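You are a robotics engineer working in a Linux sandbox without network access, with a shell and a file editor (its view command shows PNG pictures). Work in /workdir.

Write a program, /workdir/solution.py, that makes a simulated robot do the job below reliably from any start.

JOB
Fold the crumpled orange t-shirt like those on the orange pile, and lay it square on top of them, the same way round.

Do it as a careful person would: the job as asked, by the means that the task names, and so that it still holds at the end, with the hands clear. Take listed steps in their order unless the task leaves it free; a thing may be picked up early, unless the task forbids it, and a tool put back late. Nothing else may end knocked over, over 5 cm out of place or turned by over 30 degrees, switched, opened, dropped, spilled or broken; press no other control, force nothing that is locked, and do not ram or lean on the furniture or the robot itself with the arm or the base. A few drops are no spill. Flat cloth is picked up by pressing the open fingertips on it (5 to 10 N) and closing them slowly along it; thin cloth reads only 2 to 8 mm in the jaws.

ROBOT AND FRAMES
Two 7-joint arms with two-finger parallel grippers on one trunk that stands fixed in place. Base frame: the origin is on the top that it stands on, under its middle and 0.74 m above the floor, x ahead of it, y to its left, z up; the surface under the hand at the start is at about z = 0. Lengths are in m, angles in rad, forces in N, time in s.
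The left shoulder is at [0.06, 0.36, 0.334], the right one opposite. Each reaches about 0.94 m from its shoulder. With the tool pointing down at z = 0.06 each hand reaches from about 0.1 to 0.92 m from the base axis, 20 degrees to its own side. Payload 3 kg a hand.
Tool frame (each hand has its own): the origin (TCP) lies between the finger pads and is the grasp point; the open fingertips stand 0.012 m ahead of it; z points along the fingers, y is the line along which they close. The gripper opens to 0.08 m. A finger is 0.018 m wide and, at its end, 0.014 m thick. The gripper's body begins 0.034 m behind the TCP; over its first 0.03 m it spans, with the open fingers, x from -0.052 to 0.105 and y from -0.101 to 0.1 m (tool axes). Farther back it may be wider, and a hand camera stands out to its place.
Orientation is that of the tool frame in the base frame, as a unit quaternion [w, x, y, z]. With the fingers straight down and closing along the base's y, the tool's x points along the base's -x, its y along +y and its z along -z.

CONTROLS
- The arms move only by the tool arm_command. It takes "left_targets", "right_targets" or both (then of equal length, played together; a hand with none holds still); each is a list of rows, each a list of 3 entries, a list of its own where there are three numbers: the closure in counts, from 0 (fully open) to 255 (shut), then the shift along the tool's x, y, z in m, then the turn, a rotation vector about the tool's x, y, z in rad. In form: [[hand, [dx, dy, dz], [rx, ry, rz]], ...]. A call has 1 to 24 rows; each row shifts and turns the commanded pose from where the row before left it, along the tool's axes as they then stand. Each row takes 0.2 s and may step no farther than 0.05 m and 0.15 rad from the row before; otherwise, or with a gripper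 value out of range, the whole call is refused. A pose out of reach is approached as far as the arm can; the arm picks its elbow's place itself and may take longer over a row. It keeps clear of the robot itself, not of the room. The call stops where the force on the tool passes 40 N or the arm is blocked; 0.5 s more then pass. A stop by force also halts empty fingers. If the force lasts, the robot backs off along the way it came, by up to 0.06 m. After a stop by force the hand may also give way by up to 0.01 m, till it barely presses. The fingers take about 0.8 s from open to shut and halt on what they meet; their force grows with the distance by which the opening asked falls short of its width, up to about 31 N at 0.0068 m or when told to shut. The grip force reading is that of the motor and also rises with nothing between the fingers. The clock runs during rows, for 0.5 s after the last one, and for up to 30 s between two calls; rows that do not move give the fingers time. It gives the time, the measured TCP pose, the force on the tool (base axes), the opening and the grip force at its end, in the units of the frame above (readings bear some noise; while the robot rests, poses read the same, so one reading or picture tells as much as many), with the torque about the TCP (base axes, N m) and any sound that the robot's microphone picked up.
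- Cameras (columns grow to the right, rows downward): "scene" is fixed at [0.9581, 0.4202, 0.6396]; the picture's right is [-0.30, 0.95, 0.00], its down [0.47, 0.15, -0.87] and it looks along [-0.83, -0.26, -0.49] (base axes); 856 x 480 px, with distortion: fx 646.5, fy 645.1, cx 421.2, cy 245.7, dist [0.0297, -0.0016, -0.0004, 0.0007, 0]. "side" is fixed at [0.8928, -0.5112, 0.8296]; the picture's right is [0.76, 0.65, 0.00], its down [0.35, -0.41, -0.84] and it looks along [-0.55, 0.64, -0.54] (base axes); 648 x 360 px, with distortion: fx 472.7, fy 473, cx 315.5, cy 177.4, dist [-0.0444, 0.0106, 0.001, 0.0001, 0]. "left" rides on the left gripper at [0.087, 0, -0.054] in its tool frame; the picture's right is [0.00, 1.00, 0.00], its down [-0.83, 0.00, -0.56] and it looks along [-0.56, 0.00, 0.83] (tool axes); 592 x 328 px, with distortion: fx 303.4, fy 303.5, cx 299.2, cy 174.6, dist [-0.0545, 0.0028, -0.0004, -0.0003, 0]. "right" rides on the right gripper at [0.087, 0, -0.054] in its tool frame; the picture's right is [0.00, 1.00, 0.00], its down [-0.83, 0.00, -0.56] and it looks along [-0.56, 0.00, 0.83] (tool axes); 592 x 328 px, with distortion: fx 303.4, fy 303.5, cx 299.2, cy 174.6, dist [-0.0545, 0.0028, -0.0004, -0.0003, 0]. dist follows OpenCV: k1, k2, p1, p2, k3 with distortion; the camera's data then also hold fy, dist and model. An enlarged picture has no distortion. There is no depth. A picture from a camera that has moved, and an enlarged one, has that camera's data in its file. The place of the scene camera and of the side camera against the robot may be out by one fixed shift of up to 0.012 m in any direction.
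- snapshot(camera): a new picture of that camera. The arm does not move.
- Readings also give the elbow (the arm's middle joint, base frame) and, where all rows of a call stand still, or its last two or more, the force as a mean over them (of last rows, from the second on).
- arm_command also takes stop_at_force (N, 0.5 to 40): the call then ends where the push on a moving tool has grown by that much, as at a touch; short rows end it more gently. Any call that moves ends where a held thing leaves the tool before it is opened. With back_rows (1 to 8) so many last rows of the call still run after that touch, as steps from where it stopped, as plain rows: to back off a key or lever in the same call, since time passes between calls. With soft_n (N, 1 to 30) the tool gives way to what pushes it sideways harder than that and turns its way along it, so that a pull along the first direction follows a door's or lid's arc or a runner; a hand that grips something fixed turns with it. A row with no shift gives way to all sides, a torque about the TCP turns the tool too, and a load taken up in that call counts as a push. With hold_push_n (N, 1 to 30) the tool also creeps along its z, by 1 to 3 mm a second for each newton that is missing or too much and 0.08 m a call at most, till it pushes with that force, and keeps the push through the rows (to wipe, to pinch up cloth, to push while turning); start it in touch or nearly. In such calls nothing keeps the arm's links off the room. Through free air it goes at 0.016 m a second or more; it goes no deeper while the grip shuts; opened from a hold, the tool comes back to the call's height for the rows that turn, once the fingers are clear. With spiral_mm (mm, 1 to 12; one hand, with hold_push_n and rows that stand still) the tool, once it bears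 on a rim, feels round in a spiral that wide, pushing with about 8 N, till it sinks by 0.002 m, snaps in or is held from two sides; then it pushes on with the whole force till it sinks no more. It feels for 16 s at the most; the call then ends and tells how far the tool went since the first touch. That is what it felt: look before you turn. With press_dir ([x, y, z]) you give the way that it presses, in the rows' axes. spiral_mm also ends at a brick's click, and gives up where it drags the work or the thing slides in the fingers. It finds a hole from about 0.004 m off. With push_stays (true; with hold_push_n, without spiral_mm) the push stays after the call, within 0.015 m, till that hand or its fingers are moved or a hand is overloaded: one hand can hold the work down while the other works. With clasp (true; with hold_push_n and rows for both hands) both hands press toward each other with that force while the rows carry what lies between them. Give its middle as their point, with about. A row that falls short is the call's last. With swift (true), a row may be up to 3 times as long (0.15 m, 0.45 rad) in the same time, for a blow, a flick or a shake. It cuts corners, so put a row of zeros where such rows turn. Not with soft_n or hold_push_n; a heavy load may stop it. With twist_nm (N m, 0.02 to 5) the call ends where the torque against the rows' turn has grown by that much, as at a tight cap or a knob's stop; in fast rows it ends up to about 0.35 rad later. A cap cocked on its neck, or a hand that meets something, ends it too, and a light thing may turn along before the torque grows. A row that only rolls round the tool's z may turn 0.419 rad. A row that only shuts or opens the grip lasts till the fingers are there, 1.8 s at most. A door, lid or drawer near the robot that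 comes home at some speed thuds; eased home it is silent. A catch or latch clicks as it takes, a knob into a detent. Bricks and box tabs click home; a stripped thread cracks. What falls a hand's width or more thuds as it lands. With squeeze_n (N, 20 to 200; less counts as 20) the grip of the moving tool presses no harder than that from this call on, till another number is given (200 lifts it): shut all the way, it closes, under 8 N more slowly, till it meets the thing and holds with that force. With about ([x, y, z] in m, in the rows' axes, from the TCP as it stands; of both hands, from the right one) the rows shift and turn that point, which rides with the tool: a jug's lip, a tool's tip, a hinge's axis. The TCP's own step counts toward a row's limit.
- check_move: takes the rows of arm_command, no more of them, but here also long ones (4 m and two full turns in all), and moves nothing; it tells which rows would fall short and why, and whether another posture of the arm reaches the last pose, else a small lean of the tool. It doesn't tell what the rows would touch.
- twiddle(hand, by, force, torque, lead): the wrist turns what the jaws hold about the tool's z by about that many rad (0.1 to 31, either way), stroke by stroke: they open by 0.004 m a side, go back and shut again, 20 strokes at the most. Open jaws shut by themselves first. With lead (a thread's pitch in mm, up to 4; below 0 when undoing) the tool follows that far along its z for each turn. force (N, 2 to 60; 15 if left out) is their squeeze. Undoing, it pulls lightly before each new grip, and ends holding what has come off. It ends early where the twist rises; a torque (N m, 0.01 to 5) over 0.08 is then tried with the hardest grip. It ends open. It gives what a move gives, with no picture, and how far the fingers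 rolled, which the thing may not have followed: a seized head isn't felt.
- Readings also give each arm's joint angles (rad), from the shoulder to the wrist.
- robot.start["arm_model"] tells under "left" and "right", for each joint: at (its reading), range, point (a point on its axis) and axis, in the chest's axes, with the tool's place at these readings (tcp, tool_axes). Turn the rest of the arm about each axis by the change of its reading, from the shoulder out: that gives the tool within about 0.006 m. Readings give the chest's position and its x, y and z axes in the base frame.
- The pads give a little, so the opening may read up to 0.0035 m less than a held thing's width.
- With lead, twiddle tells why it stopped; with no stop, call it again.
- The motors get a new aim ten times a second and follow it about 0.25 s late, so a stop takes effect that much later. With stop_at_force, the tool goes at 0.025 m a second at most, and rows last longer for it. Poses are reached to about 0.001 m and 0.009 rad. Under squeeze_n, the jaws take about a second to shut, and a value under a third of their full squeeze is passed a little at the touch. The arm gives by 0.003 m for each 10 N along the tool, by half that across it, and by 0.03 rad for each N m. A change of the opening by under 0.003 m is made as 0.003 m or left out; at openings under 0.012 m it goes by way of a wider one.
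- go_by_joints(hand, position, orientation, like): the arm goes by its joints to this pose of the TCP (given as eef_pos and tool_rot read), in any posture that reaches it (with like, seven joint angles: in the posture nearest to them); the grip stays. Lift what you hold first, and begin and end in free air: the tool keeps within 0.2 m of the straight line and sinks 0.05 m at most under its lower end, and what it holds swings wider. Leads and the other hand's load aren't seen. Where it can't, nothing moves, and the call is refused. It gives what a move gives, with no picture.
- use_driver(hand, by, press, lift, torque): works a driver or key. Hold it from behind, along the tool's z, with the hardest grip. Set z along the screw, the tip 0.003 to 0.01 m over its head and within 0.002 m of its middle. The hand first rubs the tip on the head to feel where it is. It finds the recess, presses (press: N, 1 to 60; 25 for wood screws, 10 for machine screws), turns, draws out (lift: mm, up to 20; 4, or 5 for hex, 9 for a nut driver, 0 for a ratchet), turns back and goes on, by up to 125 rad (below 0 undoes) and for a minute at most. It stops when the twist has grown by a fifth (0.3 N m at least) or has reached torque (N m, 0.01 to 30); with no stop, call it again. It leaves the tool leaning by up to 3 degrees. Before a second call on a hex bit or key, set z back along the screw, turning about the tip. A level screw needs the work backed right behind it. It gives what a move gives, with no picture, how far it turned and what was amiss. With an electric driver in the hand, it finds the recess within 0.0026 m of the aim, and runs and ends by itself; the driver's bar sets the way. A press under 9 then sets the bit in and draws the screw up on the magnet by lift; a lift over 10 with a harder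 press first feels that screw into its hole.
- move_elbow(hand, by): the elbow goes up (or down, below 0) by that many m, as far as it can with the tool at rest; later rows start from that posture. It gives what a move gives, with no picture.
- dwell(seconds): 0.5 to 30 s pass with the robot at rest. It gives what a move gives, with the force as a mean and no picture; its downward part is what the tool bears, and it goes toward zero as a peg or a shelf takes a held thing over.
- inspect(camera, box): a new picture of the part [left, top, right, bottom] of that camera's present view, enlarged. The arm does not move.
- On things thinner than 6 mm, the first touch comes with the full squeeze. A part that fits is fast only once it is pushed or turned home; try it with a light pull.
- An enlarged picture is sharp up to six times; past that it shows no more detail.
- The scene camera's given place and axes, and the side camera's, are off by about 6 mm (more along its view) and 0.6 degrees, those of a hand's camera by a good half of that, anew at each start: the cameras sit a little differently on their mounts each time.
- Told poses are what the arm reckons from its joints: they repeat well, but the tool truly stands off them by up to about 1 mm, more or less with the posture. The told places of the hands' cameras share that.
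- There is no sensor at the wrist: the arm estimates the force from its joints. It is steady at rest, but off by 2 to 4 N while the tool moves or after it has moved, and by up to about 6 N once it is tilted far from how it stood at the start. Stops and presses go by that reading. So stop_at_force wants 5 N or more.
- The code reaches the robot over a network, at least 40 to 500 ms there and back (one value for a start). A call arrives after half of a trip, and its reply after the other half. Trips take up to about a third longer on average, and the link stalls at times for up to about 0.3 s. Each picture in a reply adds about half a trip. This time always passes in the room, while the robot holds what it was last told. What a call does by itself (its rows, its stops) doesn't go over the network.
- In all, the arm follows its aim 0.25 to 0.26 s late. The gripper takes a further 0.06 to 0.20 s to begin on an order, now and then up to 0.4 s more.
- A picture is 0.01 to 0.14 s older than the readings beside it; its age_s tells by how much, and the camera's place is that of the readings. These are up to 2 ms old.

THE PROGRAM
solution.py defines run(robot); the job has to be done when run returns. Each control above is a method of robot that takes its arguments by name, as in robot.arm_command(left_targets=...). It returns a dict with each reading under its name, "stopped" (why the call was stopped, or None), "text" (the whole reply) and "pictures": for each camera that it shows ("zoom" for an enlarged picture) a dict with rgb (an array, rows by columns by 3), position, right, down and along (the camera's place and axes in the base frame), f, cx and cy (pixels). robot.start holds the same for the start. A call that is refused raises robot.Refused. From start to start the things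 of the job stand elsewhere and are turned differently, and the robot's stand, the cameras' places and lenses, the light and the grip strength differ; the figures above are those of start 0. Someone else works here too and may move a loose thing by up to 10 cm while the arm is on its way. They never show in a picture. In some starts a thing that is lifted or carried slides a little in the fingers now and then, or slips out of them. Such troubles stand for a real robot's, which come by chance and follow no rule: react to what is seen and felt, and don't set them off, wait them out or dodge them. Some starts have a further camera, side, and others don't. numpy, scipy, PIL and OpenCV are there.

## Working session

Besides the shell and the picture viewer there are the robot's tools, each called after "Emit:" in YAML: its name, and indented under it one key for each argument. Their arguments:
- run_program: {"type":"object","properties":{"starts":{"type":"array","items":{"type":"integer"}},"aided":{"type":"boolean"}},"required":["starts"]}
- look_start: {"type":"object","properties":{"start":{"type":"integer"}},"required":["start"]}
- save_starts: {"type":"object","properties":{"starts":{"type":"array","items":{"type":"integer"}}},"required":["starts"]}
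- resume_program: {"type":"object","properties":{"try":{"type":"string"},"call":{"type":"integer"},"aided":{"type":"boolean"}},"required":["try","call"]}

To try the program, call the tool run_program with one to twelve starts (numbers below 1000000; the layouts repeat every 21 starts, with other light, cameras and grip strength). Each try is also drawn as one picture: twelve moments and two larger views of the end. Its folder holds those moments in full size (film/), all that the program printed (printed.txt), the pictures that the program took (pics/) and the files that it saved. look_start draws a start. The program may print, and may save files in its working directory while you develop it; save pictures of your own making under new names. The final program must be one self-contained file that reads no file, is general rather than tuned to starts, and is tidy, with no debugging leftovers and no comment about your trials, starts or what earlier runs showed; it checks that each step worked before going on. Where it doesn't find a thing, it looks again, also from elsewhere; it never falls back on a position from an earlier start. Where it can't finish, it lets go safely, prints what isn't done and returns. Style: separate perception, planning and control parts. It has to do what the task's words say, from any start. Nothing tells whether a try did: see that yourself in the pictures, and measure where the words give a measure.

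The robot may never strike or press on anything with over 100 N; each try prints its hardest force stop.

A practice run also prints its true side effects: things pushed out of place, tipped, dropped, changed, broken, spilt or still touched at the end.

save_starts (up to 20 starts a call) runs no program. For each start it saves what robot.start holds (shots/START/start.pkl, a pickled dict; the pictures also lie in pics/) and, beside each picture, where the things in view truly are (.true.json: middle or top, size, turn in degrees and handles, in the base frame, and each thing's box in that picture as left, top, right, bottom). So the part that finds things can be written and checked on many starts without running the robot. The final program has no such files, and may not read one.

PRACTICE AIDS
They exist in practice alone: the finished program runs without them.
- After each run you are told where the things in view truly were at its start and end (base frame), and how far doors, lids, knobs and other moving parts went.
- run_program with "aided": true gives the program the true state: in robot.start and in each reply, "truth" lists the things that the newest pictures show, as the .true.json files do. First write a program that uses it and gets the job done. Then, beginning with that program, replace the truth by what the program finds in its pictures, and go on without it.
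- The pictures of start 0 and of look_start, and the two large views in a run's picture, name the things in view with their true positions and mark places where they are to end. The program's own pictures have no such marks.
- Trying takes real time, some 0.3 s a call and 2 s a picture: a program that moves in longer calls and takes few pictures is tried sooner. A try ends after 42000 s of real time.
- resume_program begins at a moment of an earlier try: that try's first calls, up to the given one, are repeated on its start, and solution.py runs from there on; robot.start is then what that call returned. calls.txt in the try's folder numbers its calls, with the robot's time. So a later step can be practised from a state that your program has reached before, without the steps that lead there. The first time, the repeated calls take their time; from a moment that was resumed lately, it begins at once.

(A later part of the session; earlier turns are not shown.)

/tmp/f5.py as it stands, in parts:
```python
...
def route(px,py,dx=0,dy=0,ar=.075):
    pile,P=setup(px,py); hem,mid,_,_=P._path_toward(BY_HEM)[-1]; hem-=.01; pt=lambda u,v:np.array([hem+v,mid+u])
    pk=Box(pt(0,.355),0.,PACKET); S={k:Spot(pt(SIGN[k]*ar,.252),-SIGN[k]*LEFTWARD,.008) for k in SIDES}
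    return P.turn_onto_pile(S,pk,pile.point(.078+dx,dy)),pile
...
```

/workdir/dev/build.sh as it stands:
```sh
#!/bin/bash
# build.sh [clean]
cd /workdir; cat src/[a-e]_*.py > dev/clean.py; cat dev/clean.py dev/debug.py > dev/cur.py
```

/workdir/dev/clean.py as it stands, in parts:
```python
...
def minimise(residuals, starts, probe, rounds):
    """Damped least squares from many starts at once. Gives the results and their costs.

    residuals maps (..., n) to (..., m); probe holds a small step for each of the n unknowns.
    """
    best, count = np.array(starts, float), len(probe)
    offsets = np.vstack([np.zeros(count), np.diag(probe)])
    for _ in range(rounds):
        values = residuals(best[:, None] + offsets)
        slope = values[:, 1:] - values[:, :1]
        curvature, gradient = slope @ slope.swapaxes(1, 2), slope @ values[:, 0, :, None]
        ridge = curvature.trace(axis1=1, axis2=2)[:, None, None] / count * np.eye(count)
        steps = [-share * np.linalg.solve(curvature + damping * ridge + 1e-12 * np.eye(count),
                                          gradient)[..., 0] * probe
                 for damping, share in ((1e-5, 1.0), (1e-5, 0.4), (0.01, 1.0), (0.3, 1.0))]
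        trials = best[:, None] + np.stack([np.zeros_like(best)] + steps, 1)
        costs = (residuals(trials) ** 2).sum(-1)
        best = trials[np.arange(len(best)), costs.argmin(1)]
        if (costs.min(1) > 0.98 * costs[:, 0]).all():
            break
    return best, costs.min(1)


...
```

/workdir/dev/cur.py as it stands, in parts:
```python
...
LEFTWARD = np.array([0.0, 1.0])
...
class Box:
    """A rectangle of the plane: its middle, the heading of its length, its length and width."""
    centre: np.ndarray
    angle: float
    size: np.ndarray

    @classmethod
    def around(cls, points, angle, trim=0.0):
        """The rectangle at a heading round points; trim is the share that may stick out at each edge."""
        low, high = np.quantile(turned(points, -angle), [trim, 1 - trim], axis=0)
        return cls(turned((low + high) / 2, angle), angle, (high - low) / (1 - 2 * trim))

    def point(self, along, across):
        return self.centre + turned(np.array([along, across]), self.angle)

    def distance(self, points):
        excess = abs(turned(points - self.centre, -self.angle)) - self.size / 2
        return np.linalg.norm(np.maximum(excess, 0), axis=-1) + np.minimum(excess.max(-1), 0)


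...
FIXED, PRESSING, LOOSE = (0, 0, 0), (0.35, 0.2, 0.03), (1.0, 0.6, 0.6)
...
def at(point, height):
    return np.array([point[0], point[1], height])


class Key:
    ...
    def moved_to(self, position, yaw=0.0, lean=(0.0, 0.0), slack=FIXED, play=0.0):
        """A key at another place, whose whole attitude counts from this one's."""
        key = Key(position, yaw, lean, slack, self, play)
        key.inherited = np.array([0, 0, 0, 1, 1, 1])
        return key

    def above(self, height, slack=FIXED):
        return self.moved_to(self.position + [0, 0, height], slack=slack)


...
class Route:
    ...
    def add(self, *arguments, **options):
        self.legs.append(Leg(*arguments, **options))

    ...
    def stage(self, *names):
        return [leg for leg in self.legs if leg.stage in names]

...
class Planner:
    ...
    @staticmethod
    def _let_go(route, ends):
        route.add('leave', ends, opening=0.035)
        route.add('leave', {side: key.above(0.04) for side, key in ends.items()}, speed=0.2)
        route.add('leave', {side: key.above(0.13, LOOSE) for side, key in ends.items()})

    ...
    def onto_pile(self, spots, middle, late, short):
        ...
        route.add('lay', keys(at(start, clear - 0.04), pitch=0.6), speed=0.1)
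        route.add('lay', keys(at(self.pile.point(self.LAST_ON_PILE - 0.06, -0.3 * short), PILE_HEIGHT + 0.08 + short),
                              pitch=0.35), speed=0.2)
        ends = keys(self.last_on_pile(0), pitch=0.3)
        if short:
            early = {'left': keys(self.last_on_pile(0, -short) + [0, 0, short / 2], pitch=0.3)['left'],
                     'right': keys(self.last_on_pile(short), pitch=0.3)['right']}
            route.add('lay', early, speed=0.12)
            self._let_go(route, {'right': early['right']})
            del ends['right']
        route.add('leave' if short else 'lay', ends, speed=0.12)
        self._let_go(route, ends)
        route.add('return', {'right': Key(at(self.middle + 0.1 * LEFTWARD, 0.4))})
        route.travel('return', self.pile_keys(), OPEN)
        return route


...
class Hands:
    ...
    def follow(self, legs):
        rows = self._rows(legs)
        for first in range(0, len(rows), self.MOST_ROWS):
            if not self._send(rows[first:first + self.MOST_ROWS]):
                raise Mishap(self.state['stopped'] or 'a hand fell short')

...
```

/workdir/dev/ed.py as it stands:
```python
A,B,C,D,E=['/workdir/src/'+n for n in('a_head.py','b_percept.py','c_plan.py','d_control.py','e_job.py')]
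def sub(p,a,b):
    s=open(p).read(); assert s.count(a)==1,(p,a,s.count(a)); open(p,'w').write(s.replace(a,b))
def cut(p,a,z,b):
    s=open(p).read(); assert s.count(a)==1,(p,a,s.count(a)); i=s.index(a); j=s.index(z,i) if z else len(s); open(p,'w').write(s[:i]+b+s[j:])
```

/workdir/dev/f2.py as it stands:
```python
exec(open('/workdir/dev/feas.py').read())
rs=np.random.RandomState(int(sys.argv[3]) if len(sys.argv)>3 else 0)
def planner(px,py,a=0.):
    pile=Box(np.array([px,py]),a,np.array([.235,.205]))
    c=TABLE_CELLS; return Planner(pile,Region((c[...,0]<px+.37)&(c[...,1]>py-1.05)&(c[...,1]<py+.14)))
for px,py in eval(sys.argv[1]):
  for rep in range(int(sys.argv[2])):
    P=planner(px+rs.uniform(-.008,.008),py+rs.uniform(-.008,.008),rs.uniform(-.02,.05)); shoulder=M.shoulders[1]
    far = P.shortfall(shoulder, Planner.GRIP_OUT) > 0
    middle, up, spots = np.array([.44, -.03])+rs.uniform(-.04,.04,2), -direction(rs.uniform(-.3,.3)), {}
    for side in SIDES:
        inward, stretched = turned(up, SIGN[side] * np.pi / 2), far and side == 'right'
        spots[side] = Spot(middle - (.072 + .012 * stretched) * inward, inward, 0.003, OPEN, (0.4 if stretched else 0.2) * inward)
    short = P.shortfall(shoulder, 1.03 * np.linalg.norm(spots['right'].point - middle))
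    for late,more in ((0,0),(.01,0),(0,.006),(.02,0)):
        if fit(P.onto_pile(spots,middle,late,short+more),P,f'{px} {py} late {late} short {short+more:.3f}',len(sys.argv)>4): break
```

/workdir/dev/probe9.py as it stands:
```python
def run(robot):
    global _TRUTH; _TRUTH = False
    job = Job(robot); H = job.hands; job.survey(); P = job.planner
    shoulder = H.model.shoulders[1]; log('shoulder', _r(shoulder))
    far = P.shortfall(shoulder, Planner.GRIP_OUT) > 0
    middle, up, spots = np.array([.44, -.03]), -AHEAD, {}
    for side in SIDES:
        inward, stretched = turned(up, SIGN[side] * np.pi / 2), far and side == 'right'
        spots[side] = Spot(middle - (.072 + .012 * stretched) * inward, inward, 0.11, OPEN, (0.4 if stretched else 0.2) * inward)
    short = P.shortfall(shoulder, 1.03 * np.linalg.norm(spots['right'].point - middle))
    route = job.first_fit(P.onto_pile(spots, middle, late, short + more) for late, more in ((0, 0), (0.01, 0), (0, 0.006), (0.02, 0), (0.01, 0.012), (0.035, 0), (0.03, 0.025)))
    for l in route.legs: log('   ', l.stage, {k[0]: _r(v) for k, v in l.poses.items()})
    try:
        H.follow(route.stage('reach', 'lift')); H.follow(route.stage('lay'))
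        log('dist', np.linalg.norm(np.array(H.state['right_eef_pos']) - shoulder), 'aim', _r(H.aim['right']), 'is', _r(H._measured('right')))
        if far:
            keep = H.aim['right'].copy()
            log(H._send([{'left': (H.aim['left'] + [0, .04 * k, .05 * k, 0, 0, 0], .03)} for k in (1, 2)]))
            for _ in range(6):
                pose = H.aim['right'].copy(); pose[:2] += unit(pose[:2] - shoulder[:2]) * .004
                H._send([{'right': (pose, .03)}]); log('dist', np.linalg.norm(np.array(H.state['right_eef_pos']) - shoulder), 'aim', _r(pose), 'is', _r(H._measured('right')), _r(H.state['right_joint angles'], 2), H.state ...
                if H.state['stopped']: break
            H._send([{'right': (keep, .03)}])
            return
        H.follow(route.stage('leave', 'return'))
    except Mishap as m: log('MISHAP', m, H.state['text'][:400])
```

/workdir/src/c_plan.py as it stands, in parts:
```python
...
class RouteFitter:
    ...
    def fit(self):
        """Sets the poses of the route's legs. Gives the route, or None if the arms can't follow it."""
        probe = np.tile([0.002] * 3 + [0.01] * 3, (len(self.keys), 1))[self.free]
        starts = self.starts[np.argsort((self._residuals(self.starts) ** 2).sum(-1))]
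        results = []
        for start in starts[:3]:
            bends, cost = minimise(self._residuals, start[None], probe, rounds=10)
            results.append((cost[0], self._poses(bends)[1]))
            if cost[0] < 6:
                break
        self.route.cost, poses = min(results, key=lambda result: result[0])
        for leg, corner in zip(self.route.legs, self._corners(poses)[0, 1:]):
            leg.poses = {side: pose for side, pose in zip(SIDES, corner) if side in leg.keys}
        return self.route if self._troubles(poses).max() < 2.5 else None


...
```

```bash
cd /workdir; PYTHONPATH=dev python3 - <<'EOF'
from ed import *
sub(A,"((1e-5, 1.0), (1e-5, 0.4), (0.01, 1.0), (0.3, 1.0))","((1e-5, 1.0), (1e-5, 0.4), (0.01, 1.0), (0.01, 0.25), (0.3, 1.0), (3.0, 0.5))")
sub(C,"probe, rounds=10)","probe, rounds=14)")
EOF
export OMP_NUM_THREADS=1 OPENBLAS_NUM_THREADS=1; python3 dev/f2.py "[(.27,.53),(.32,.53),(.32,.48),(.37,.58)]" 6 > /tmp/a.txt & python3 dev/f2.py "[(.37,.48),(.32,.38),(.32,.33),(.37,.38),(.37,.43)]" 4 > /tmp/b.txt; wait; cat /tmp/a.txt /tmp/b.txt | awk '$9>4 || /NONE/'
```

```text
0.37 0.58 late 0 short 0.032 ok   cost 5.9 [0.0, 0.2, 0.1, 0.0, 0.0, 0.0, 0.0, 0.3] leg 15.0/21 cpu 3.0
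0.37 0.58 late 0 short 0.032 ok   cost 5.0 [0.0, 0.2, 0.0, 0.0, 0.0, 0.0, 0.0, 0.1] leg 8.0/21 cpu 1.3
0.37 0.58 late 0 short 0.032 ok   cost 5.9 [0.0, 0.3, 0.2, 0.0, 0.0, 0.0, 0.0, 0.3] leg 15.0/21 cpu 3.6
0.37 0.58 late 0 short 0.026 ok   cost 4.5 [0.0, 0.2, 0.0, 0.0, 0.0, 0.0, 0.0, 0.4] leg 15.0/21 cpu 1.6
0.37 0.58 late 0 short 0.026 ok   cost 4.8 [0.0, 0.2, 0.0, 0.0, 0.0, 0.0, 0.0, 0.5] leg 15.0/21 cpu 0.6
0.37 0.58 late 0 short 0.032 ok   cost 4.8 [0.0, 0.2, 0.0, 0.0, 0.0, 0.0, 0.0, 0.1] leg 8.0/21 cpu 1.2
0.37 0.43 late 0 short 0.000 ok   cost 4.8 [0.0, 0.0, 0.0, 0.0, 0.0, 0.0, 0.0, 1.5] leg 11.0/17 cpu 0.5
```

```bash
cd /workdir; python3 - <<'EOF'
s=open('dev/probe9.py').read(); i=s.index("        if far:\n"); j=s.index("        H.follow(route.stage('leave', 'return'))")
open('dev/probe9.py','w').write(s[:i]+s[j:])
EOF
dev/build.sh; cat dev/cur.py dev/probe9.py > solution.py
```

```text
(no output)
```

Emit:
run_program:
  starts: [2,20,0,5,11,41]
  aided: true

```text
start 2: the program ran to its end; ended at 29 s after 9 calls; force stops 0; side effects: none; picture: runs/018_start2/film.png
truly, at the start (base frame, m): orange t-shirt middle [0.361, 0.187, 0.032], its own corners (two of the hem, then the upper outer ends) [[0.305, 0.213, 0.002], [0.368, 0.172, 0.001], [0.391, 0.079, 0.007], [0.311, 0.131, 0.013]], the middle of its top edge [0.392, 0.07, 0.004], 19% lying open; folded orange t-shirt middle [0.369, 0.578, 0.031], turned 91.0 degrees; folded orange t-shirt middle [0.371, 0.586, 0.01], turned 89.0 degrees
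truly, at the end (base frame, m): orange t-shirt middle [0.361, 0.187, 0.032], its own corners (two of the hem, then the upper outer ends) [[0.305, 0.213, 0.002], [0.368, 0.172, 0.001], [0.391, 0.079, 0.007], [0.311, 0.131, 0.013]], the middle of its top edge [0.392, 0.07, 0.004], 19% lying open; folded orange t-shirt middle [0.369, 0.578, 0.031], turned 91.0 degrees; folded orange t-shirt middle [0.371, 0.586, 0.01], turned 89.0 degrees; shrink tunnel roller middle [0.365, 1.0, 0.04], turned to 0.0 degrees (shut 0.0, open 360.0); shrink tunnel roller middle [0.3, 1.0, 0.04], turned to 0.0 degrees (shut 0.0, open 360.0); shrink tunnel roller middle [0.235, 1.0, 0.04], turned to 0.0 degrees (shut 0.0, open 360.0)
truly, parts that move: shrink tunnel roller turns from 0 (shut) to 360 (open) degrees: 0 at the start, 0 to 0 on the way, 0 at the end; shrink tunnel roller turns from 0 (shut) to 360 (open) degrees: 0 at the start, 0 to 0 on the way, 0 at the end; shrink tunnel roller turns from 0 (shut) to 360 (open) degrees: 0 at the start, 0 to 0 on the way, 0 at the end; shrink tunnel roller turns from 0 (shut) to 360 (open) degrees: 0 at the start, 0 to 0 on the way, 0 at the end; shrink tunnel roller turns from 0 (shut) to 360 (open) degrees: 0 at the start, 0 to 0 on the way, 0 at the end

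start 20: the program ran to its end; ended at 24 s after 8 calls; force stops 0; side effects: none; picture: runs/018_start20/film.png
truly, at the start (base frame, m): orange t-shirt middle [0.258, 0.169, 0.032], its own corners (two of the hem, then the upper outer ends) [[0.203, 0.195, 0.002], [0.265, 0.153, 0.001], [0.286, 0.06, 0.007], [0.208, 0.113, 0.013]], the middle of its top edge [0.288, 0.051, 0.004], 19% lying open; folded orange t-shirt middle [0.269, 0.528, 0.031], turned 91.0 degrees; folded orange t-shirt middle [0.271, 0.536, 0.01], turned 89.0 degrees
truly, at the end (base frame, m): orange t-shirt middle [0.258, 0.169, 0.032], its own corners (two of the hem, then the upper outer ends) [[0.203, 0.195, 0.002], [0.265, 0.153, 0.001], [0.286, 0.06, 0.007], [0.208, 0.113, 0.013]], the middle of its top edge [0.288, 0.051, 0.004], 19% lying open
truly, parts that move: shrink tunnel roller turns from 0 (shut) to 360 (open) degrees: 0 at the start, 0 to 0 on the way, 0 at the end; shrink tunnel roller turns from 0 (shut) to 360 (open) degrees: 0 at the start, 0 to 0 on the way, 0 at the end; shrink tunnel roller turns from 0 (shut) to 360 (open) degrees: 0 at the start, 0 to 0 on the way, 0 at the end

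start 0: the program ran to its end; ended at 26 s after 8 calls; force stops 0; side effects: none; picture: runs/018_start0/film.png
truly, at the start (base frame, m): orange t-shirt middle [0.316, 0.18, 0.032], its own corners (two of the hem, then the upper outer ends) [[0.282, 0.232, 0.002], [0.313, 0.163, 0.001], [0.282, 0.073, 0.007], [0.243, 0.159, 0.013]], the middle of its top edge [0.279, 0.064, 0.004], 19% lying open; folded orange t-shirt middle [0.319, 0.528, 0.031], turned 91.0 degrees; folded orange t-shirt middle [0.321, 0.536, 0.01], turned 89.0 degrees
truly, at the end (base frame, m): orange t-shirt middle [0.316, 0.18, 0.032], its own corners (two of the hem, then the upper outer ends) [[0.282, 0.232, 0.002], [0.313, 0.163, 0.001], [0.282, 0.073, 0.007], [0.243, 0.159, 0.013]], the middle of its top edge [0.279, 0.064, 0.004], 19% lying open
truly, parts that move: shrink tunnel roller turns from 0 (shut) to 360 (open) degrees: 0 at the start, 0 to 0 on the way, 0 at the end; shrink tunnel roller turns from 0 (shut) to 360 (open) degrees: 0 at the start, 0 to 0 on the way, 0 at the end; shrink tunnel roller turns from 0 (shut) to 360 (open) degrees: 0 at the start, 0 to 0 on the way, 0 at the end; shrink tunnel roller turns from 0 (shut) to 360 (open) degrees: 0 at the start, 0 to 0 on the way, 0 at the end

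start 5: the program ran to its end; ended at 27 s after 8 calls; force stops 0; side effects: none; picture: runs/018_start5/film.png
truly, at the start (base frame, m): orange t-shirt middle [0.305, 0.063, 0.032], its own corners (two of the hem, then the upper outer ends) [[0.254, 0.099, 0.002], [0.309, 0.047, 0.001], [0.314, -0.049, 0.007], [0.246, 0.017, 0.013]], the middle of its top edge [0.315, -0.058, 0.004], 19% lying open; folded orange t-shirt middle [0.319, 0.478, 0.031], turned 91.0 degrees; folded orange t-shirt middle [0.321, 0.486, 0.01], turned 89.0 degrees
truly, at the end (base frame, m): orange t-shirt middle [0.305, 0.063, 0.032], its own corners (two of the hem, then the upper outer ends) [[0.254, 0.099, 0.002], [0.309, 0.047, 0.001], [0.314, -0.049, 0.007], [0.246, 0.017, 0.013]], the middle of its top edge [0.315, -0.058, 0.004], 19% lying open
truly, parts that move: shrink tunnel roller turns from 0 (shut) to 360 (open) degrees: 0 at the start, 0 to 0 on the way, 0 at the end; shrink tunnel roller turns from 0 (shut) to 360 (open) degrees: 0 at the start, 0 to 0 on the way, 0 at the end; shrink tunnel roller turns from 0 (shut) to 360 (open) degrees: 0 at the start, 0 to 0 on the way, 0 at the end; shrink tunnel roller turns from 0 (shut) to 360 (open) degrees: 0 at the start, 0 to 0 on the way, 0 at the end; shrink tunnel roller turns from 0 (shut) to 360 (open) degrees: 0 at the start, 0 to 0 on the way, 0 at the end

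start 11: the program ran to its end; ended at 24 s after 7 calls; force stops 0; side effects: none; picture: runs/018_start11/film.png
truly, at the start (base frame, m): orange t-shirt middle [0.315, -0.112, 0.032], its own corners (two of the hem, then the upper outer ends) [[0.284, -0.058, 0.002], [0.311, -0.129, 0.001], [0.275, -0.217, 0.007], [0.241, -0.128, 0.013]], the middle of its top edge [0.271, -0.225, 0.004], 19% lying open; folded orange t-shirt middle [0.319, 0.328, 0.031], turned 91.0 degrees; folded orange t-shirt middle [0.321, 0.336, 0.01], turned 89.0 degrees
truly, at the end (base frame, m): orange t-shirt middle [0.315, -0.112, 0.032], its own corners (two of the hem, then the upper outer ends) [[0.284, -0.058, 0.002], [0.311, -0.129, 0.001], [0.275, -0.217, 0.007], [0.241, -0.128, 0.013]], the middle of its top edge [0.271, -0.225, 0.004], 19% lying open
truly, parts that move: shrink tunnel roller turns from 0 (shut) to 360 (open) degrees: 0 at the start, 0 to 0 on the way, 0 at the end; shrink tunnel roller turns from 0 (shut) to 360 (open) degrees: 0 at the start, 0 to 0 on the way, 0 at the end; shrink tunnel roller turns from 0 (shut) to 360 (open) degrees: 0 at the start, 0 to 0 on the way, 0 at the end; shrink tunnel roller turns from 0 (shut) to 360 (open) degrees: 0 at the start, 0 to 0 on the way, 0 at the end; shrink tunnel roller turns from 0 (shut) to 360 (open) degrees: 0 at the start, 0 to 0 on the way, 0 at the end

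start 41: the program ran to its end; ended at 25 s after 8 calls; force stops 0; side effects: none; picture: runs/018_start41/film.png
truly, at the start (base frame, m): orange t-shirt middle [0.258, 0.168, 0.032], its own corners (two of the hem, then the upper outer ends) [[0.203, 0.195, 0.002], [0.265, 0.153, 0.001], [0.286, 0.06, 0.007], [0.208, 0.113, 0.013]], the middle of its top edge [0.288, 0.051, 0.004], 19% lying open; folded orange t-shirt middle [0.269, 0.528, 0.031], turned 91.0 degrees; folded orange t-shirt middle [0.271, 0.536, 0.01], turned 89.0 degrees
truly, at the end (base frame, m): orange t-shirt middle [0.258, 0.168, 0.032], its own corners (two of the hem, then the upper outer ends) [[0.203, 0.195, 0.002], [0.265, 0.153, 0.001], [0.286, 0.06, 0.007], [0.208, 0.113, 0.013]], the middle of its top edge [0.288, 0.051, 0.004], 19% lying open
truly, parts that move: shrink tunnel roller turns from 0 (shut) to 360 (open) degrees: 0 at the start, 0 to 0 on the way, 0 at the end; shrink tunnel roller turns from 0 (shut) to 360 (open) degrees: 0 at the start, 0 to 0 on the way, 0 at the end; shrink tunnel roller turns from 0 (shut) to 360 (open) degrees: 0 at the start, 0 to 0 on the way, 0 at the end
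```

```bash
cd /workdir; grep -H -E "MISHAP|SHORT|NONE|onto_pile|pile \[" runs/018_start*/log.txt | cut -c1-200; cp dev/cur.py solution.py; rm -rf dev/src_019; cp -r src dev/src_019
```

```text
runs/018_start0/log.txt:   pile [0.318, 0.529] -0.0 [0.228, 0.194] print [0.385, 0.522]
runs/018_start0/log.txt:   onto_pile {'left': [0.44, 0.042], 'right': [0.44, -0.102]} [0.0, 0.0] cpu 0.0
runs/018_start11/log.txt:   pile [0.321, 0.322] -0.0 [0.226, 0.196] print [0.388, 0.316]
runs/018_start11/log.txt:   onto_pile {'left': [0.44, 0.042], 'right': [0.44, -0.102]} [0.0, 0.0] cpu 0.0
runs/018_start2/log.txt:   pile [0.367, 0.577] 0.0 [0.226, 0.194] print [0.435, 0.57]
runs/018_start2/log.txt:   onto_pile {'left': [0.44, 0.042], 'right': [0.44, -0.114]} [0.0, 0.024] cpu 0.0
runs/018_start2/log.txt:   _send 21 rows t=28.7 real=105 SHORT stopped in row 6 (left hand): the arm was blocked (arm near the other arm); the commanded  {}
runs/018_start2/log.txt:MISHAP stopped in row 6 (left hand): the arm was blocked (arm near the other arm); the commanded pose is now the measured one clock: 28.7
runs/018_start20/log.txt:   pile [0.278, 0.532] 1.1 [0.23, 0.197] print [0.343, 0.526]
runs/018_start20/log.txt:   onto_pile {'left': [0.44, 0.042], 'right': [0.44, -0.102]} [0.0, 0.0] cpu 0.0
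runs/018_start41/log.txt:   pile [0.276, 0.53] 1.2 [0.23, 0.189] print [0.342, 0.519]
runs/018_start41/log.txt:   onto_pile {'left': [0.44, 0.042], 'right': [0.44, -0.102]} [0.0, 0.0] cpu 0.0
runs/018_start5/log.txt:   pile [0.322, 0.487] 1.5 [0.23, 0.195] print [0.39, 0.479]
runs/018_start5/log.txt:   onto_pile {'left': [0.44, 0.042], 'right': [0.44, -0.102]} [0.0, 0.0] cpu 0.0
```

```bash
cd /workdir; cut -c1-260 runs/018_start2/log.txt | tail -42
```

```text
    reach {'l': [0.44, 0.042, 0.131, -1.562, -0.0, -0.2], 'r': [0.44, -0.114, 0.131, 1.587, -0.0, 0.41]}
    lift {'l': [0.44, 0.044, 0.13, -1.562, -0.0, -0.2], 'r': [0.44, -0.117, 0.13, 1.586, -0.008, 0.384]}
    lift {'l': [0.44, 0.044, 0.325, -1.562, -0.0, -0.2], 'r': [0.44, -0.117, 0.325, 1.588, -0.009, 0.406]}
    lay {'l': [0.32, 0.628, 0.325, -1.562, -0.2, -0.2], 'r': [0.32, 0.468, 0.325, 1.59, -0.166, 0.551]}
    lay {'l': [0.252, 0.658, 0.305, -1.562, -0.6, -0.2], 'r': [0.252, 0.498, 0.305, 1.587, -0.513, 0.688]}
    lay {'l': [0.252, 0.658, 0.26, -1.562, -0.6, -0.2], 'r': [0.252, 0.498, 0.26, 1.588, -0.516, 0.663]}
    lay {'l': [0.399, 0.644, 0.144, -1.562, -0.35, -0.2], 'r': [0.399, 0.483, 0.144, 1.59, -0.089, 0.896]}
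    lay {'l': [0.459, 0.627, 0.087, -1.562, -0.3, -0.2], 'r': [0.435, 0.474, 0.128, 1.594, 0.076, 1.043]}
    leave {'r': [0.435, 0.474, 0.128, 1.594, 0.076, 1.043]}
    leave {'r': [0.435, 0.474, 0.168, 1.594, 0.076, 1.043]}
    leave {'r': [0.435, 0.474, 0.258, 1.594, 0.076, 1.043]}
    leave {'l': [0.459, 0.651, 0.075, -1.553, -0.292, 0.13]}
    leave {'l': [0.459, 0.651, 0.075, -1.553, -0.292, 0.13]}
    leave {'l': [0.459, 0.651, 0.115, -1.553, -0.292, 0.13]}
    leave {'l': [0.459, 0.651, 0.205, -1.553, -0.292, 0.13]}
    return {'r': [0.42, 0.1, 0.4, -0.0, 0.0, 0.0]}
    return {'l': [0.443, 0.614, 0.353, -0.776, -0.446, 0.065], 'r': [0.391, -0.05, 0.52, -0.0, -0.175, 0.0]}
    return {'l': [0.427, 0.577, 0.5, 0.0, -0.6, 0.0], 'r': [0.363, -0.2, 0.64, 0.0, -0.35, 0.0]}
   _send 15 rows t=15.4 real=62 ok {}
        l p=[0.438, 0.043, 0.325] F=[-1.1, 0.1, 1.9] w=0.0800 q=[0.9, -0.2, -0.2, 2.4, 0.2, 0.9, -1.0]
        r p=[0.437, -0.117, 0.325] F=[-1.6, 1.4, -0.3] w=0.0800 q=[0.9, -0.4, -0.4, 2.6, 0.3, 0.8, -1.3] cpu 0.0
   _send 24 rows t=21.3 real=80 ok {}
        l p=[0.252, 0.658, 0.288] F=[1.7, 0.7, 1.1] w=0.0800 q=[0.3, -0.4, -1.1, 2.4, -0.5, 1.7, -2.0]
        r p=[0.249, 0.497, 0.291] F=[-0.8, -0.2, 0.8] w=0.0800 q=[1.2, 1.0, 0.1, 0.8, 0.7, 0.9, -0.7] cpu 0.0
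   _send 11 rows t=24.4 real=90 ok {}
        l p=[0.458, 0.625, 0.084] F=[0.0, -0.2, 2.2] w=0.0800 q=[0.2, 0.6, -0.8, 2.2, 0.5, 1.0, -2.5]
        r p=[0.431, 0.474, 0.128] F=[-0.4, 1.6, -0.1] w=0.0800 q=[1.1, 1.4, 0.3, 0.7, 0.9, 0.2, -1.4] cpu 0.0
dist 0.9354508462297738 aim [0.435, 0.474, 0.128, 1.594, 0.076, 1.043] is [0.431, 0.474, 0.128, 1.594, 0.07, 1.042]
   _send 21 rows t=28.7 real=105 SHORT stopped in row 6 (left hand): the arm was blocked (arm near the other arm); the commanded  {}
        l p=[0.458, 0.637, 0.079] F=[-0.4, -0.3, 0.9] w=0.0444 q=[-0.9, 0.4, 0.3, 2.2, -0.3, 0.8, -1.9]
        r p=[0.432, 0.474, 0.257] F=[-0.3, 0.9, 1.6] w=0.0351 q=[1.1, 1.1, 0.2, 0.9, 0.9, 0.3, -1.3] cpu 0.0
MISHAP stopped in row 6 (left hand): the arm was blocked (arm near the other arm); the commanded pose is now the measured one clock: 28.7
left_eef_pos: [0.4577, 0.6371, 0.0793]
left_tool_rot: [-0.085, 0.696, 0.702, -0.125]
left_wrist_force: [-0.4, -0.3, 0.9]
left_moment: [0.11, -0.06, -0.08]
left_width: 0.0444
left_gripper_force: 0.0
left_joint angles: [-0.922, 0.414, 0.335, 2.225, -0.34, 0.838, -1.887]
left_elbow: [0.202, 0.5019, 0.592]
right_eef_pos: [0.4317, 0.4738, 0.2574]
right_tool_rot: [-0.379, 0.62, -0.606, -0.32
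```

View /workdir/runs/018_start2/film.png

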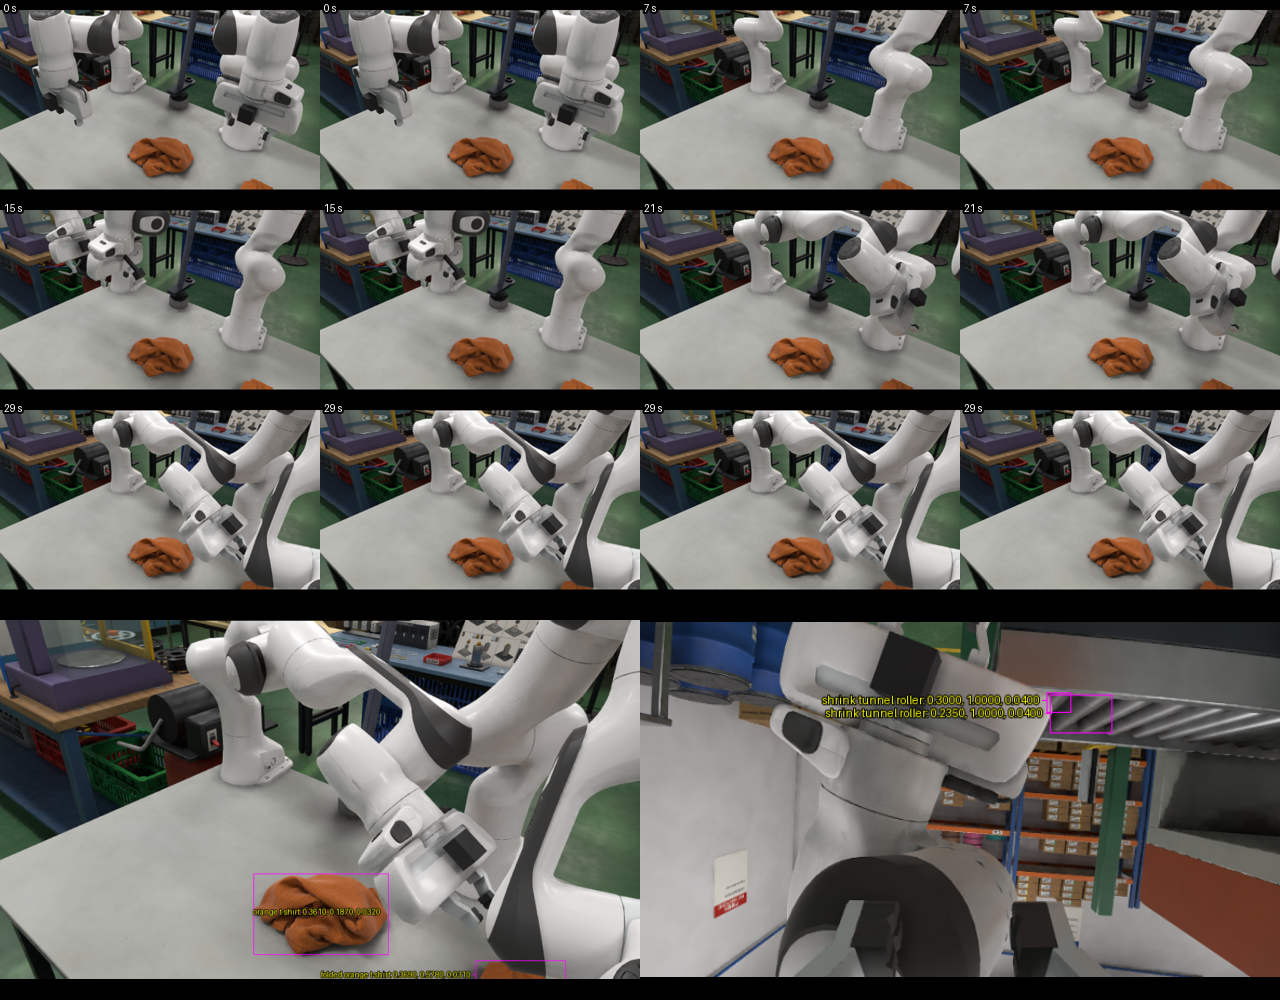

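```bash
cd /workdir; PYTHONPATH=dev python3 - <<'EOF'
from ed import *
sub(C,"""    def above(self, height, slack=FIXED):
        return self.moved_to(self.position + [0, 0, height], slack=slack)""","""    def above(self, height, slack=FIXED, aslant=(0.0, 0.0)):
        return self.moved_to(self.position + height * at(aslant, 1), slack=slack)""")
cut(C,"    def _let_go(route, ends):","    @classmethod\n    def _finish",'''    def _let_go(route, ends, aslant=(0.0, 0.0)):
        route.add('leave', ends, opening=0.035)
        route.add('leave', {side: key.above(0.04, FIXED, aslant) for side, key in ends.items()}, speed=0.2)
        route.add('leave', {side: key.above(0.13, LOOSE, aslant) for side, key in ends.items()})

''')
sub(C,"self._let_go(route, {'right': early['right']})","self._let_go(route, {'right': early['right']}, aslant=-LEFTWARD)")
EOF
dev/build.sh; export OMP_NUM_THREADS=1; python3 dev/f2.py "[(.37,.58)]" 4;  cat dev/cur.py dev/probe9.py > solution.py
```

```text
0.37 0.58 late 0 short 0.032 ok   cost 5.2 [0.0, 0.2, 0.0, 0.0, 0.0, 0.0, 0.0, 0.0] leg 11.0/21 cpu 1.6
0.37 0.58 late 0 short 0.036 ok   cost 5.7 [0.0, 0.3, 0.0, 0.0, 0.0, 0.0, 0.0, 0.1] leg 10.0/21 cpu 1.2
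0.37 0.58 late 0 short 0.032 ok   cost 5.4 [0.0, 0.2, 0.0, 0.0, 0.0, 0.0, 0.0, 0.1] leg 10.0/21 cpu 1.0
0.37 0.58 late 0 short 0.036 ok   cost 7.0 [0.0, 0.5, 0.0, 0.0, 0.0, 0.0, 0.0, 0.3] leg 10.0/21 cpu 1.5
```

Emit:
run_program:
  starts: [2,13,23,34]
  aided: true

```text
start 2: the program ran to its end; ended at 31 s after 9 calls; force stops 0; side effects: none; picture: runs/019_start2/film.png
truly, at the start (base frame, m): orange t-shirt middle [0.361, 0.187, 0.032], its own corners (two of the hem, then the upper outer ends) [[0.305, 0.213, 0.002], [0.368, 0.172, 0.001], [0.391, 0.079, 0.007], [0.311, 0.131, 0.013]], the middle of its top edge [0.392, 0.07, 0.004], 19% lying open; folded orange t-shirt middle [0.369, 0.578, 0.031], turned 91.0 degrees; folded orange t-shirt middle [0.371, 0.586, 0.01], turned 89.0 degrees
truly, at the end (base frame, m): orange t-shirt middle [0.361, 0.187, 0.032], its own corners (two of the hem, then the upper outer ends) [[0.305, 0.213, 0.002], [0.368, 0.172, 0.001], [0.391, 0.079, 0.007], [0.311, 0.131, 0.013]], the middle of its top edge [0.392, 0.07, 0.004], 19% lying open
truly, parts that move: shrink tunnel roller turns from 0 (shut) to 360 (open) degrees: 0 at the start, 0 to 0 on the way, 0 at the end; shrink tunnel roller turns from 0 (shut) to 360 (open) degrees: 0 at the start, 0 to 0 on the way, 0 at the end; shrink tunnel roller turns from 0 (shut) to 360 (open) degrees: 0 at the start, 0 to 0 on the way, 0 at the end; shrink tunnel roller turns from 0 (shut) to 360 (open) degrees: 0 at the start, 0 to 0 on the way, 0 at the end; shrink tunnel roller turns from 0 (shut) to 360 (open) degrees: 0 at the start, 0 to 0 on the way, 0 at the end

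start 13: the program ran to its end; ended at 26 s after 8 calls; force stops 0; side effects: none; picture: runs/019_start13/film.png
truly, at the start (base frame, m): orange t-shirt middle [0.366, 0.217, 0.032], its own corners (two of the hem, then the upper outer ends) [[0.324, 0.262, 0.002], [0.367, 0.199, 0.001], [0.353, 0.105, 0.007], [0.299, 0.183, 0.013]], the middle of its top edge [0.351, 0.096, 0.004], 19% lying open; folded orange t-shirt middle [0.369, 0.578, 0.031], turned 91.0 degrees; folded orange t-shirt middle [0.371, 0.586, 0.01], turned 89.0 degrees
truly, at the end (base frame, m): orange t-shirt middle [0.366, 0.217, 0.032], its own corners (two of the hem, then the upper outer ends) [[0.324, 0.262, 0.002], [0.367, 0.199, 0.001], [0.353, 0.105, 0.007], [0.299, 0.183, 0.013]], the middle of its top edge [0.351, 0.096, 0.004], 19% lying open
truly, parts that move: shrink tunnel roller turns from 0 (shut) to 360 (open) degrees: 0 at the start, 0 to 0 on the way, 0 at the end; shrink tunnel roller turns from 0 (shut) to 360 (open) degrees: 0 at the start, 0 to 0 on the way, 0 at the end; shrink tunnel roller turns from 0 (shut) to 360 (open) degrees: 0 at the start, 0 to 0 on the way, 0 at the end; shrink tunnel roller turns from 0 (shut) to 360 (open) degrees: 0 at the start, 0 to 0 on the way, 0 at the end

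start 23: the program ran to its end; ended at 25 s after 8 calls; force stops 0; side effects: none; picture: runs/019_start23/film.png
truly, at the start (base frame, m): orange t-shirt middle [0.361, 0.187, 0.032], its own corners (two of the hem, then the upper outer ends) [[0.305, 0.213, 0.002], [0.368, 0.172, 0.001], [0.391, 0.079, 0.007], [0.311, 0.131, 0.013]], the middle of its top edge [0.392, 0.07, 0.004], 19% lying open; folded orange t-shirt middle [0.369, 0.578, 0.031], turned 91.0 degrees; folded orange t-shirt middle [0.371, 0.586, 0.01], turned 89.0 degrees
truly, at the end (base frame, m): orange t-shirt middle [0.361, 0.187, 0.032], its own corners (two of the hem, then the upper outer ends) [[0.305, 0.213, 0.002], [0.368, 0.172, 0.001], [0.391, 0.079, 0.007], [0.311, 0.131, 0.013]], the middle of its top edge [0.392, 0.07, 0.004], 19% lying open
truly, parts that move: shrink tunnel roller turns from 0 (shut) to 360 (open) degrees: 0 at the start, 0 to 0 on the way, 0 at the end; shrink tunnel roller turns from 0 (shut) to 360 (open) degrees: 0 at the start, 0 to 0 on the way, 0 at the end; shrink tunnel roller turns from 0 (shut) to 360 (open) degrees: 0 at the start, 0 to 0 on the way, 0 at the end; shrink tunnel roller turns from 0 (shut) to 360 (open) degrees: 0 at the start, 0 to 0 on the way, 0 at the end; shrink tunnel roller turns from 0 (shut) to 360 (open) degrees: 0 at the start, 0 to 0 on the way, 0 at the end

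start 34: the program ran to its end; ended at 30 s after 8 calls; force stops 0; side effects: none; picture: runs/019_start34/film.png
truly, at the start (base frame, m): orange t-shirt middle [0.366, 0.217, 0.032], its own corners (two of the hem, then the upper outer ends) [[0.324, 0.262, 0.002], [0.367, 0.199, 0.001], [0.353, 0.105, 0.007], [0.299, 0.183, 0.013]], the middle of its top edge [0.351, 0.096, 0.004], 19% lying open; folded orange t-shirt middle [0.369, 0.578, 0.031], turned 91.0 degrees; folded orange t-shirt middle [0.371, 0.586, 0.01], turned 89.0 degrees
truly, at the end (base frame, m): orange t-shirt middle [0.366, 0.217, 0.032], its own corners (two of the hem, then the upper outer ends) [[0.324, 0.262, 0.002], [0.367, 0.199, 0.001], [0.353, 0.105, 0.007], [0.299, 0.183, 0.013]], the middle of its top edge [0.351, 0.096, 0.004], 19% lying open
truly, parts that move: shrink tunnel roller turns from 0 (shut) to 360 (open) degrees: 0 at the start, 0 to 0 on the way, 0 at the end; shrink tunnel roller turns from 0 (shut) to 360 (open) degrees: 0 at the start, 0 to 0 on the way, 0 at the end; shrink tunnel roller turns from 0 (shut) to 360 (open) degrees: 0 at the start, 0 to 0 on the way, 0 at the end; shrink tunnel roller turns from 0 (shut) to 360 (open) degrees: 0 at the start, 0 to 0 on the way, 0 at the end; shrink tunnel roller turns from 0 (shut) to 360 (open) degrees: 0 at the start, 0 to 0 on the way, 0 at the end
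```

```bash
cd /workdir; grep -H -E "MISHAP|SHORT|NONE|onto_pile" runs/019_start*/log.txt | cut -c1-200; cp dev/cur.py solution.py; rm -rf dev/src_019 dev/src_020; cp -r src dev/src_020; cp solution.py dev/solution_020.py
```

```text
runs/019_start13/log.txt:   onto_pile {'left': [0.44, 0.042], 'right': [0.44, -0.114]} [0.0, 0.022] cpu 0.0
runs/019_start2/log.txt:   onto_pile {'left': [0.44, 0.042], 'right': [0.44, -0.114]} [0.0, 0.024] cpu 0.0
runs/019_start23/log.txt:   onto_pile {'left': [0.44, 0.042], 'right': [0.44, -0.114]} [0.0, 0.024] cpu 0.0
runs/019_start34/log.txt:   onto_pile {'left': [0.44, 0.042], 'right': [0.44, -0.114]} [0.0, 0.026] cpu 0.0
```

Emit:
run_program:
  starts: [23,41,32,22,21,24]
  aided: true

```text
start 23: the program ran to its end; ended at 254 s after 90 calls; force stops 0; side effects: none; picture: runs/020_start23/film.png
truly, at the start (base frame, m): orange t-shirt middle [0.361, 0.187, 0.032], its own corners (two of the hem, then the upper outer ends) [[0.305, 0.213, 0.002], [0.368, 0.172, 0.001], [0.391, 0.079, 0.007], [0.311, 0.131, 0.013]], the middle of its top edge [0.392, 0.07, 0.004], 19% lying open; folded orange t-shirt middle [0.369, 0.578, 0.031], turned 91.0 degrees; folded orange t-shirt middle [0.371, 0.586, 0.01], turned 89.0 degrees
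truly, at the end (base frame, m): orange t-shirt middle [0.522, -0.033, 0.006], its own corners (two of the hem, then the upper outer ends) [[0.598, -0.236, 0.046], [0.412, -0.083, 0.017], [0.616, 0.257, 0.009], [0.32, -0.168, 0.005]], the middle of its top edge [0.405, 0.097, 0.006], 60% lying open
truly, parts that move: air compressor power switch turns from 0 (shut) to 50 (open) degrees: -0 at the start, -0 to -0 on the way, -0 at the end
stopped early

start 41: the program ran to its end; ended at 291 s after 95 calls; force stops 1, the hardest at 49 N; side effects: none; picture: runs/020_start41/film.png
truly, at the start (base frame, m): orange t-shirt middle [0.258, 0.168, 0.032], its own corners (two of the hem, then the upper outer ends) [[0.203, 0.195, 0.002], [0.265, 0.153, 0.001], [0.286, 0.06, 0.007], [0.208, 0.113, 0.013]], the middle of its top edge [0.288, 0.051, 0.004], 19% lying open; folded orange t-shirt middle [0.269, 0.528, 0.031], turned 91.0 degrees; folded orange t-shirt middle [0.271, 0.536, 0.01], turned 89.0 degrees
truly, at the end (base frame, m): orange t-shirt middle [0.406, -0.012, 0.009], its own corners (two of the hem, then the upper outer ends) [[0.581, -0.099, 0.002], [0.581, 0.129, 0.007], [0.294, -0.073, 0.007], [0.318, 0.029, 0.006]], the middle of its top edge [0.195, -0.018, 0.002], 49% lying open
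Trying again: with its sides tucked under, the shirt measures 0.434 by 0.208 m
stopped early

start 32: the program ran to its end; ended at 301 s after 88 calls; force stops 0; side effects: none; picture: runs/020_start32/film.png
truly, at the start (base frame, m): orange t-shirt middle [0.315, -0.112, 0.032], its own corners (two of the hem, then the upper outer ends) [[0.284, -0.058, 0.002], [0.311, -0.129, 0.001], [0.275, -0.217, 0.007], [0.241, -0.128, 0.013]], the middle of its top edge [0.271, -0.225, 0.004], 19% lying open
truly, at the end (base frame, m): orange t-shirt middle [0.442, -0.047, 0.007], its own corners (two of the hem, then the upper outer ends) [[0.693, 0.087, 0.002], [0.67, -0.204, 0.016], [0.382, -0.218, 0.003], [0.375, 0.16, 0.001]], the middle of its top edge [0.212, -0.048, 0.003], 79% lying open
Trying again: a hand fell short
Trying again: a hand fell short
Trying again: a hand fell short
Trying again: a hand fell short
stopped early

start 22: the program ran to its end; ended at 290 s after 87 calls; force stops 0; side effects: none; picture: runs/020_start22/film.png
truly, at the start (base frame, m): orange t-shirt middle [0.399, 0.113, 0.032], its own corners (two of the hem, then the upper outer ends) [[0.347, 0.146, 0.002], [0.405, 0.096, 0.001], [0.415, 0.002, 0.007], [0.343, 0.063, 0.013]], the middle of its top edge [0.416, -0.008, 0.004], 19% lying open; folded orange t-shirt middle [0.369, 0.478, 0.031], turned 91.0 degrees; folded orange t-shirt middle [0.371, 0.486, 0.01], turned 89.0 degrees
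truly, at the end (base frame, m): orange t-shirt middle [0.382, 0.481, 0.055], its own corners (two of the hem, then the upper outer ends) [[0.261, 0.402, 0.066], [0.267, 0.552, 0.055], [0.337, 0.429, 0.059], [0.341, 0.496, 0.046]], the middle of its top edge [0.267, 0.484, 0.053], 28% lying open
truly, parts that move: shrink tunnel roller turns from 0 (shut) to 360 (open) degrees: 0 at the start, 0 to 0 on the way, 0 at the end; shrink tunnel roller turns from 0 (shut) to 360 (open) degrees: 0 at the start, 0 to 0 on the way, 0 at the end; shrink tunnel roller turns from 0 (shut) to 360 (open) degrees: 0 at the start, 0 to 0 on the way, 0 at the end; shrink tunnel roller turns from 0 (shut) to 360 (open) degrees: 0 at the start, 0 to 0 on the way, 0 at the end; shrink tunnel roller turns from 0 (shut) to 360 (open) degrees: 0 at the start, 0 to 0 on the way, 0 at the end
The shirt lies folded on its pile.

start 21: the program ran to its end; ended at 296 s after 93 calls; force stops 0; side effects: none; picture: runs/020_start21/film.png
truly, at the start (base frame, m): orange t-shirt middle [0.316, 0.18, 0.032], its own corners (two of the hem, then the upper outer ends) [[0.282, 0.232, 0.002], [0.313, 0.163, 0.001], [0.282, 0.073, 0.007], [0.243, 0.159, 0.013]], the middle of its top edge [0.279, 0.064, 0.004], 19% lying open; folded orange t-shirt middle [0.319, 0.528, 0.031], turned 91.0 degrees; folded orange t-shirt middle [0.321, 0.536, 0.01], turned 89.0 degrees
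truly, at the end (base frame, m): orange t-shirt middle [0.492, -0.004, 0.008], its own corners (two of the hem, then the upper outer ends) [[0.66, -0.154, 0.007], [0.649, 0.156, 0.005], [0.393, 0.16, 0.003], [0.437, -0.149, 0.001]], the middle of its top edge [0.28, -0.007, 0.002], 69% lying open
Trying again: with its sides tucked under, the shirt measures 0.463 by 0.212 m
stopped early

start 24: the program ran to its end; ended at 211 s after 69 calls; force stops 0; side effects: none; picture: runs/020_start24/film.png
truly, at the start (base frame, m): orange t-shirt middle [0.347, -0.057, 0.032], its own corners (two of the hem, then the upper outer ends) [[0.316, -0.003, 0.002], [0.343, -0.074, 0.001], [0.307, -0.162, 0.007], [0.273, -0.073, 0.013]], the middle of its top edge [0.303, -0.171, 0.004], 19% lying open; folded orange t-shirt middle [0.369, 0.378, 0.031], turned 91.0 degrees; folded orange t-shirt middle [0.371, 0.386, 0.01], turned 89.0 degrees
truly, at the end (base frame, m): orange t-shirt middle [0.38, 0.385, 0.055], its own corners (two of the hem, then the upper outer ends) [[0.287, 0.258, 0.041], [0.284, 0.467, 0.057], [0.318, 0.334, 0.057], [0.345, 0.388, 0.054]], the middle of its top edge [0.27, 0.381, 0.049], 28% lying open
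truly, parts that move: shrink tunnel roller turns from 0 (shut) to 360 (open) degrees: 0 at the start, 0 to 0 on the way, 0 at the end; shrink tunnel roller turns from 0 (shut) to 360 (open) degrees: 0 at the start, 0 to 0 on the way, 0 at the end; shrink tunnel roller turns from 0 (shut) to 360 (open) degrees: 0 at the start, 0 to 0 on the way, 0 at the end; shrink tunnel roller turns from 0 (shut) to 360 (open) degrees: 0 at the start, 0 to 0 on the way, 0 at the end; shrink tunnel roller turns from 0 (shut) to 360 (open) degrees: 0 at the start, 0 to 0 on the way, 0 at the end
The shirt lies folded on its pile.
```

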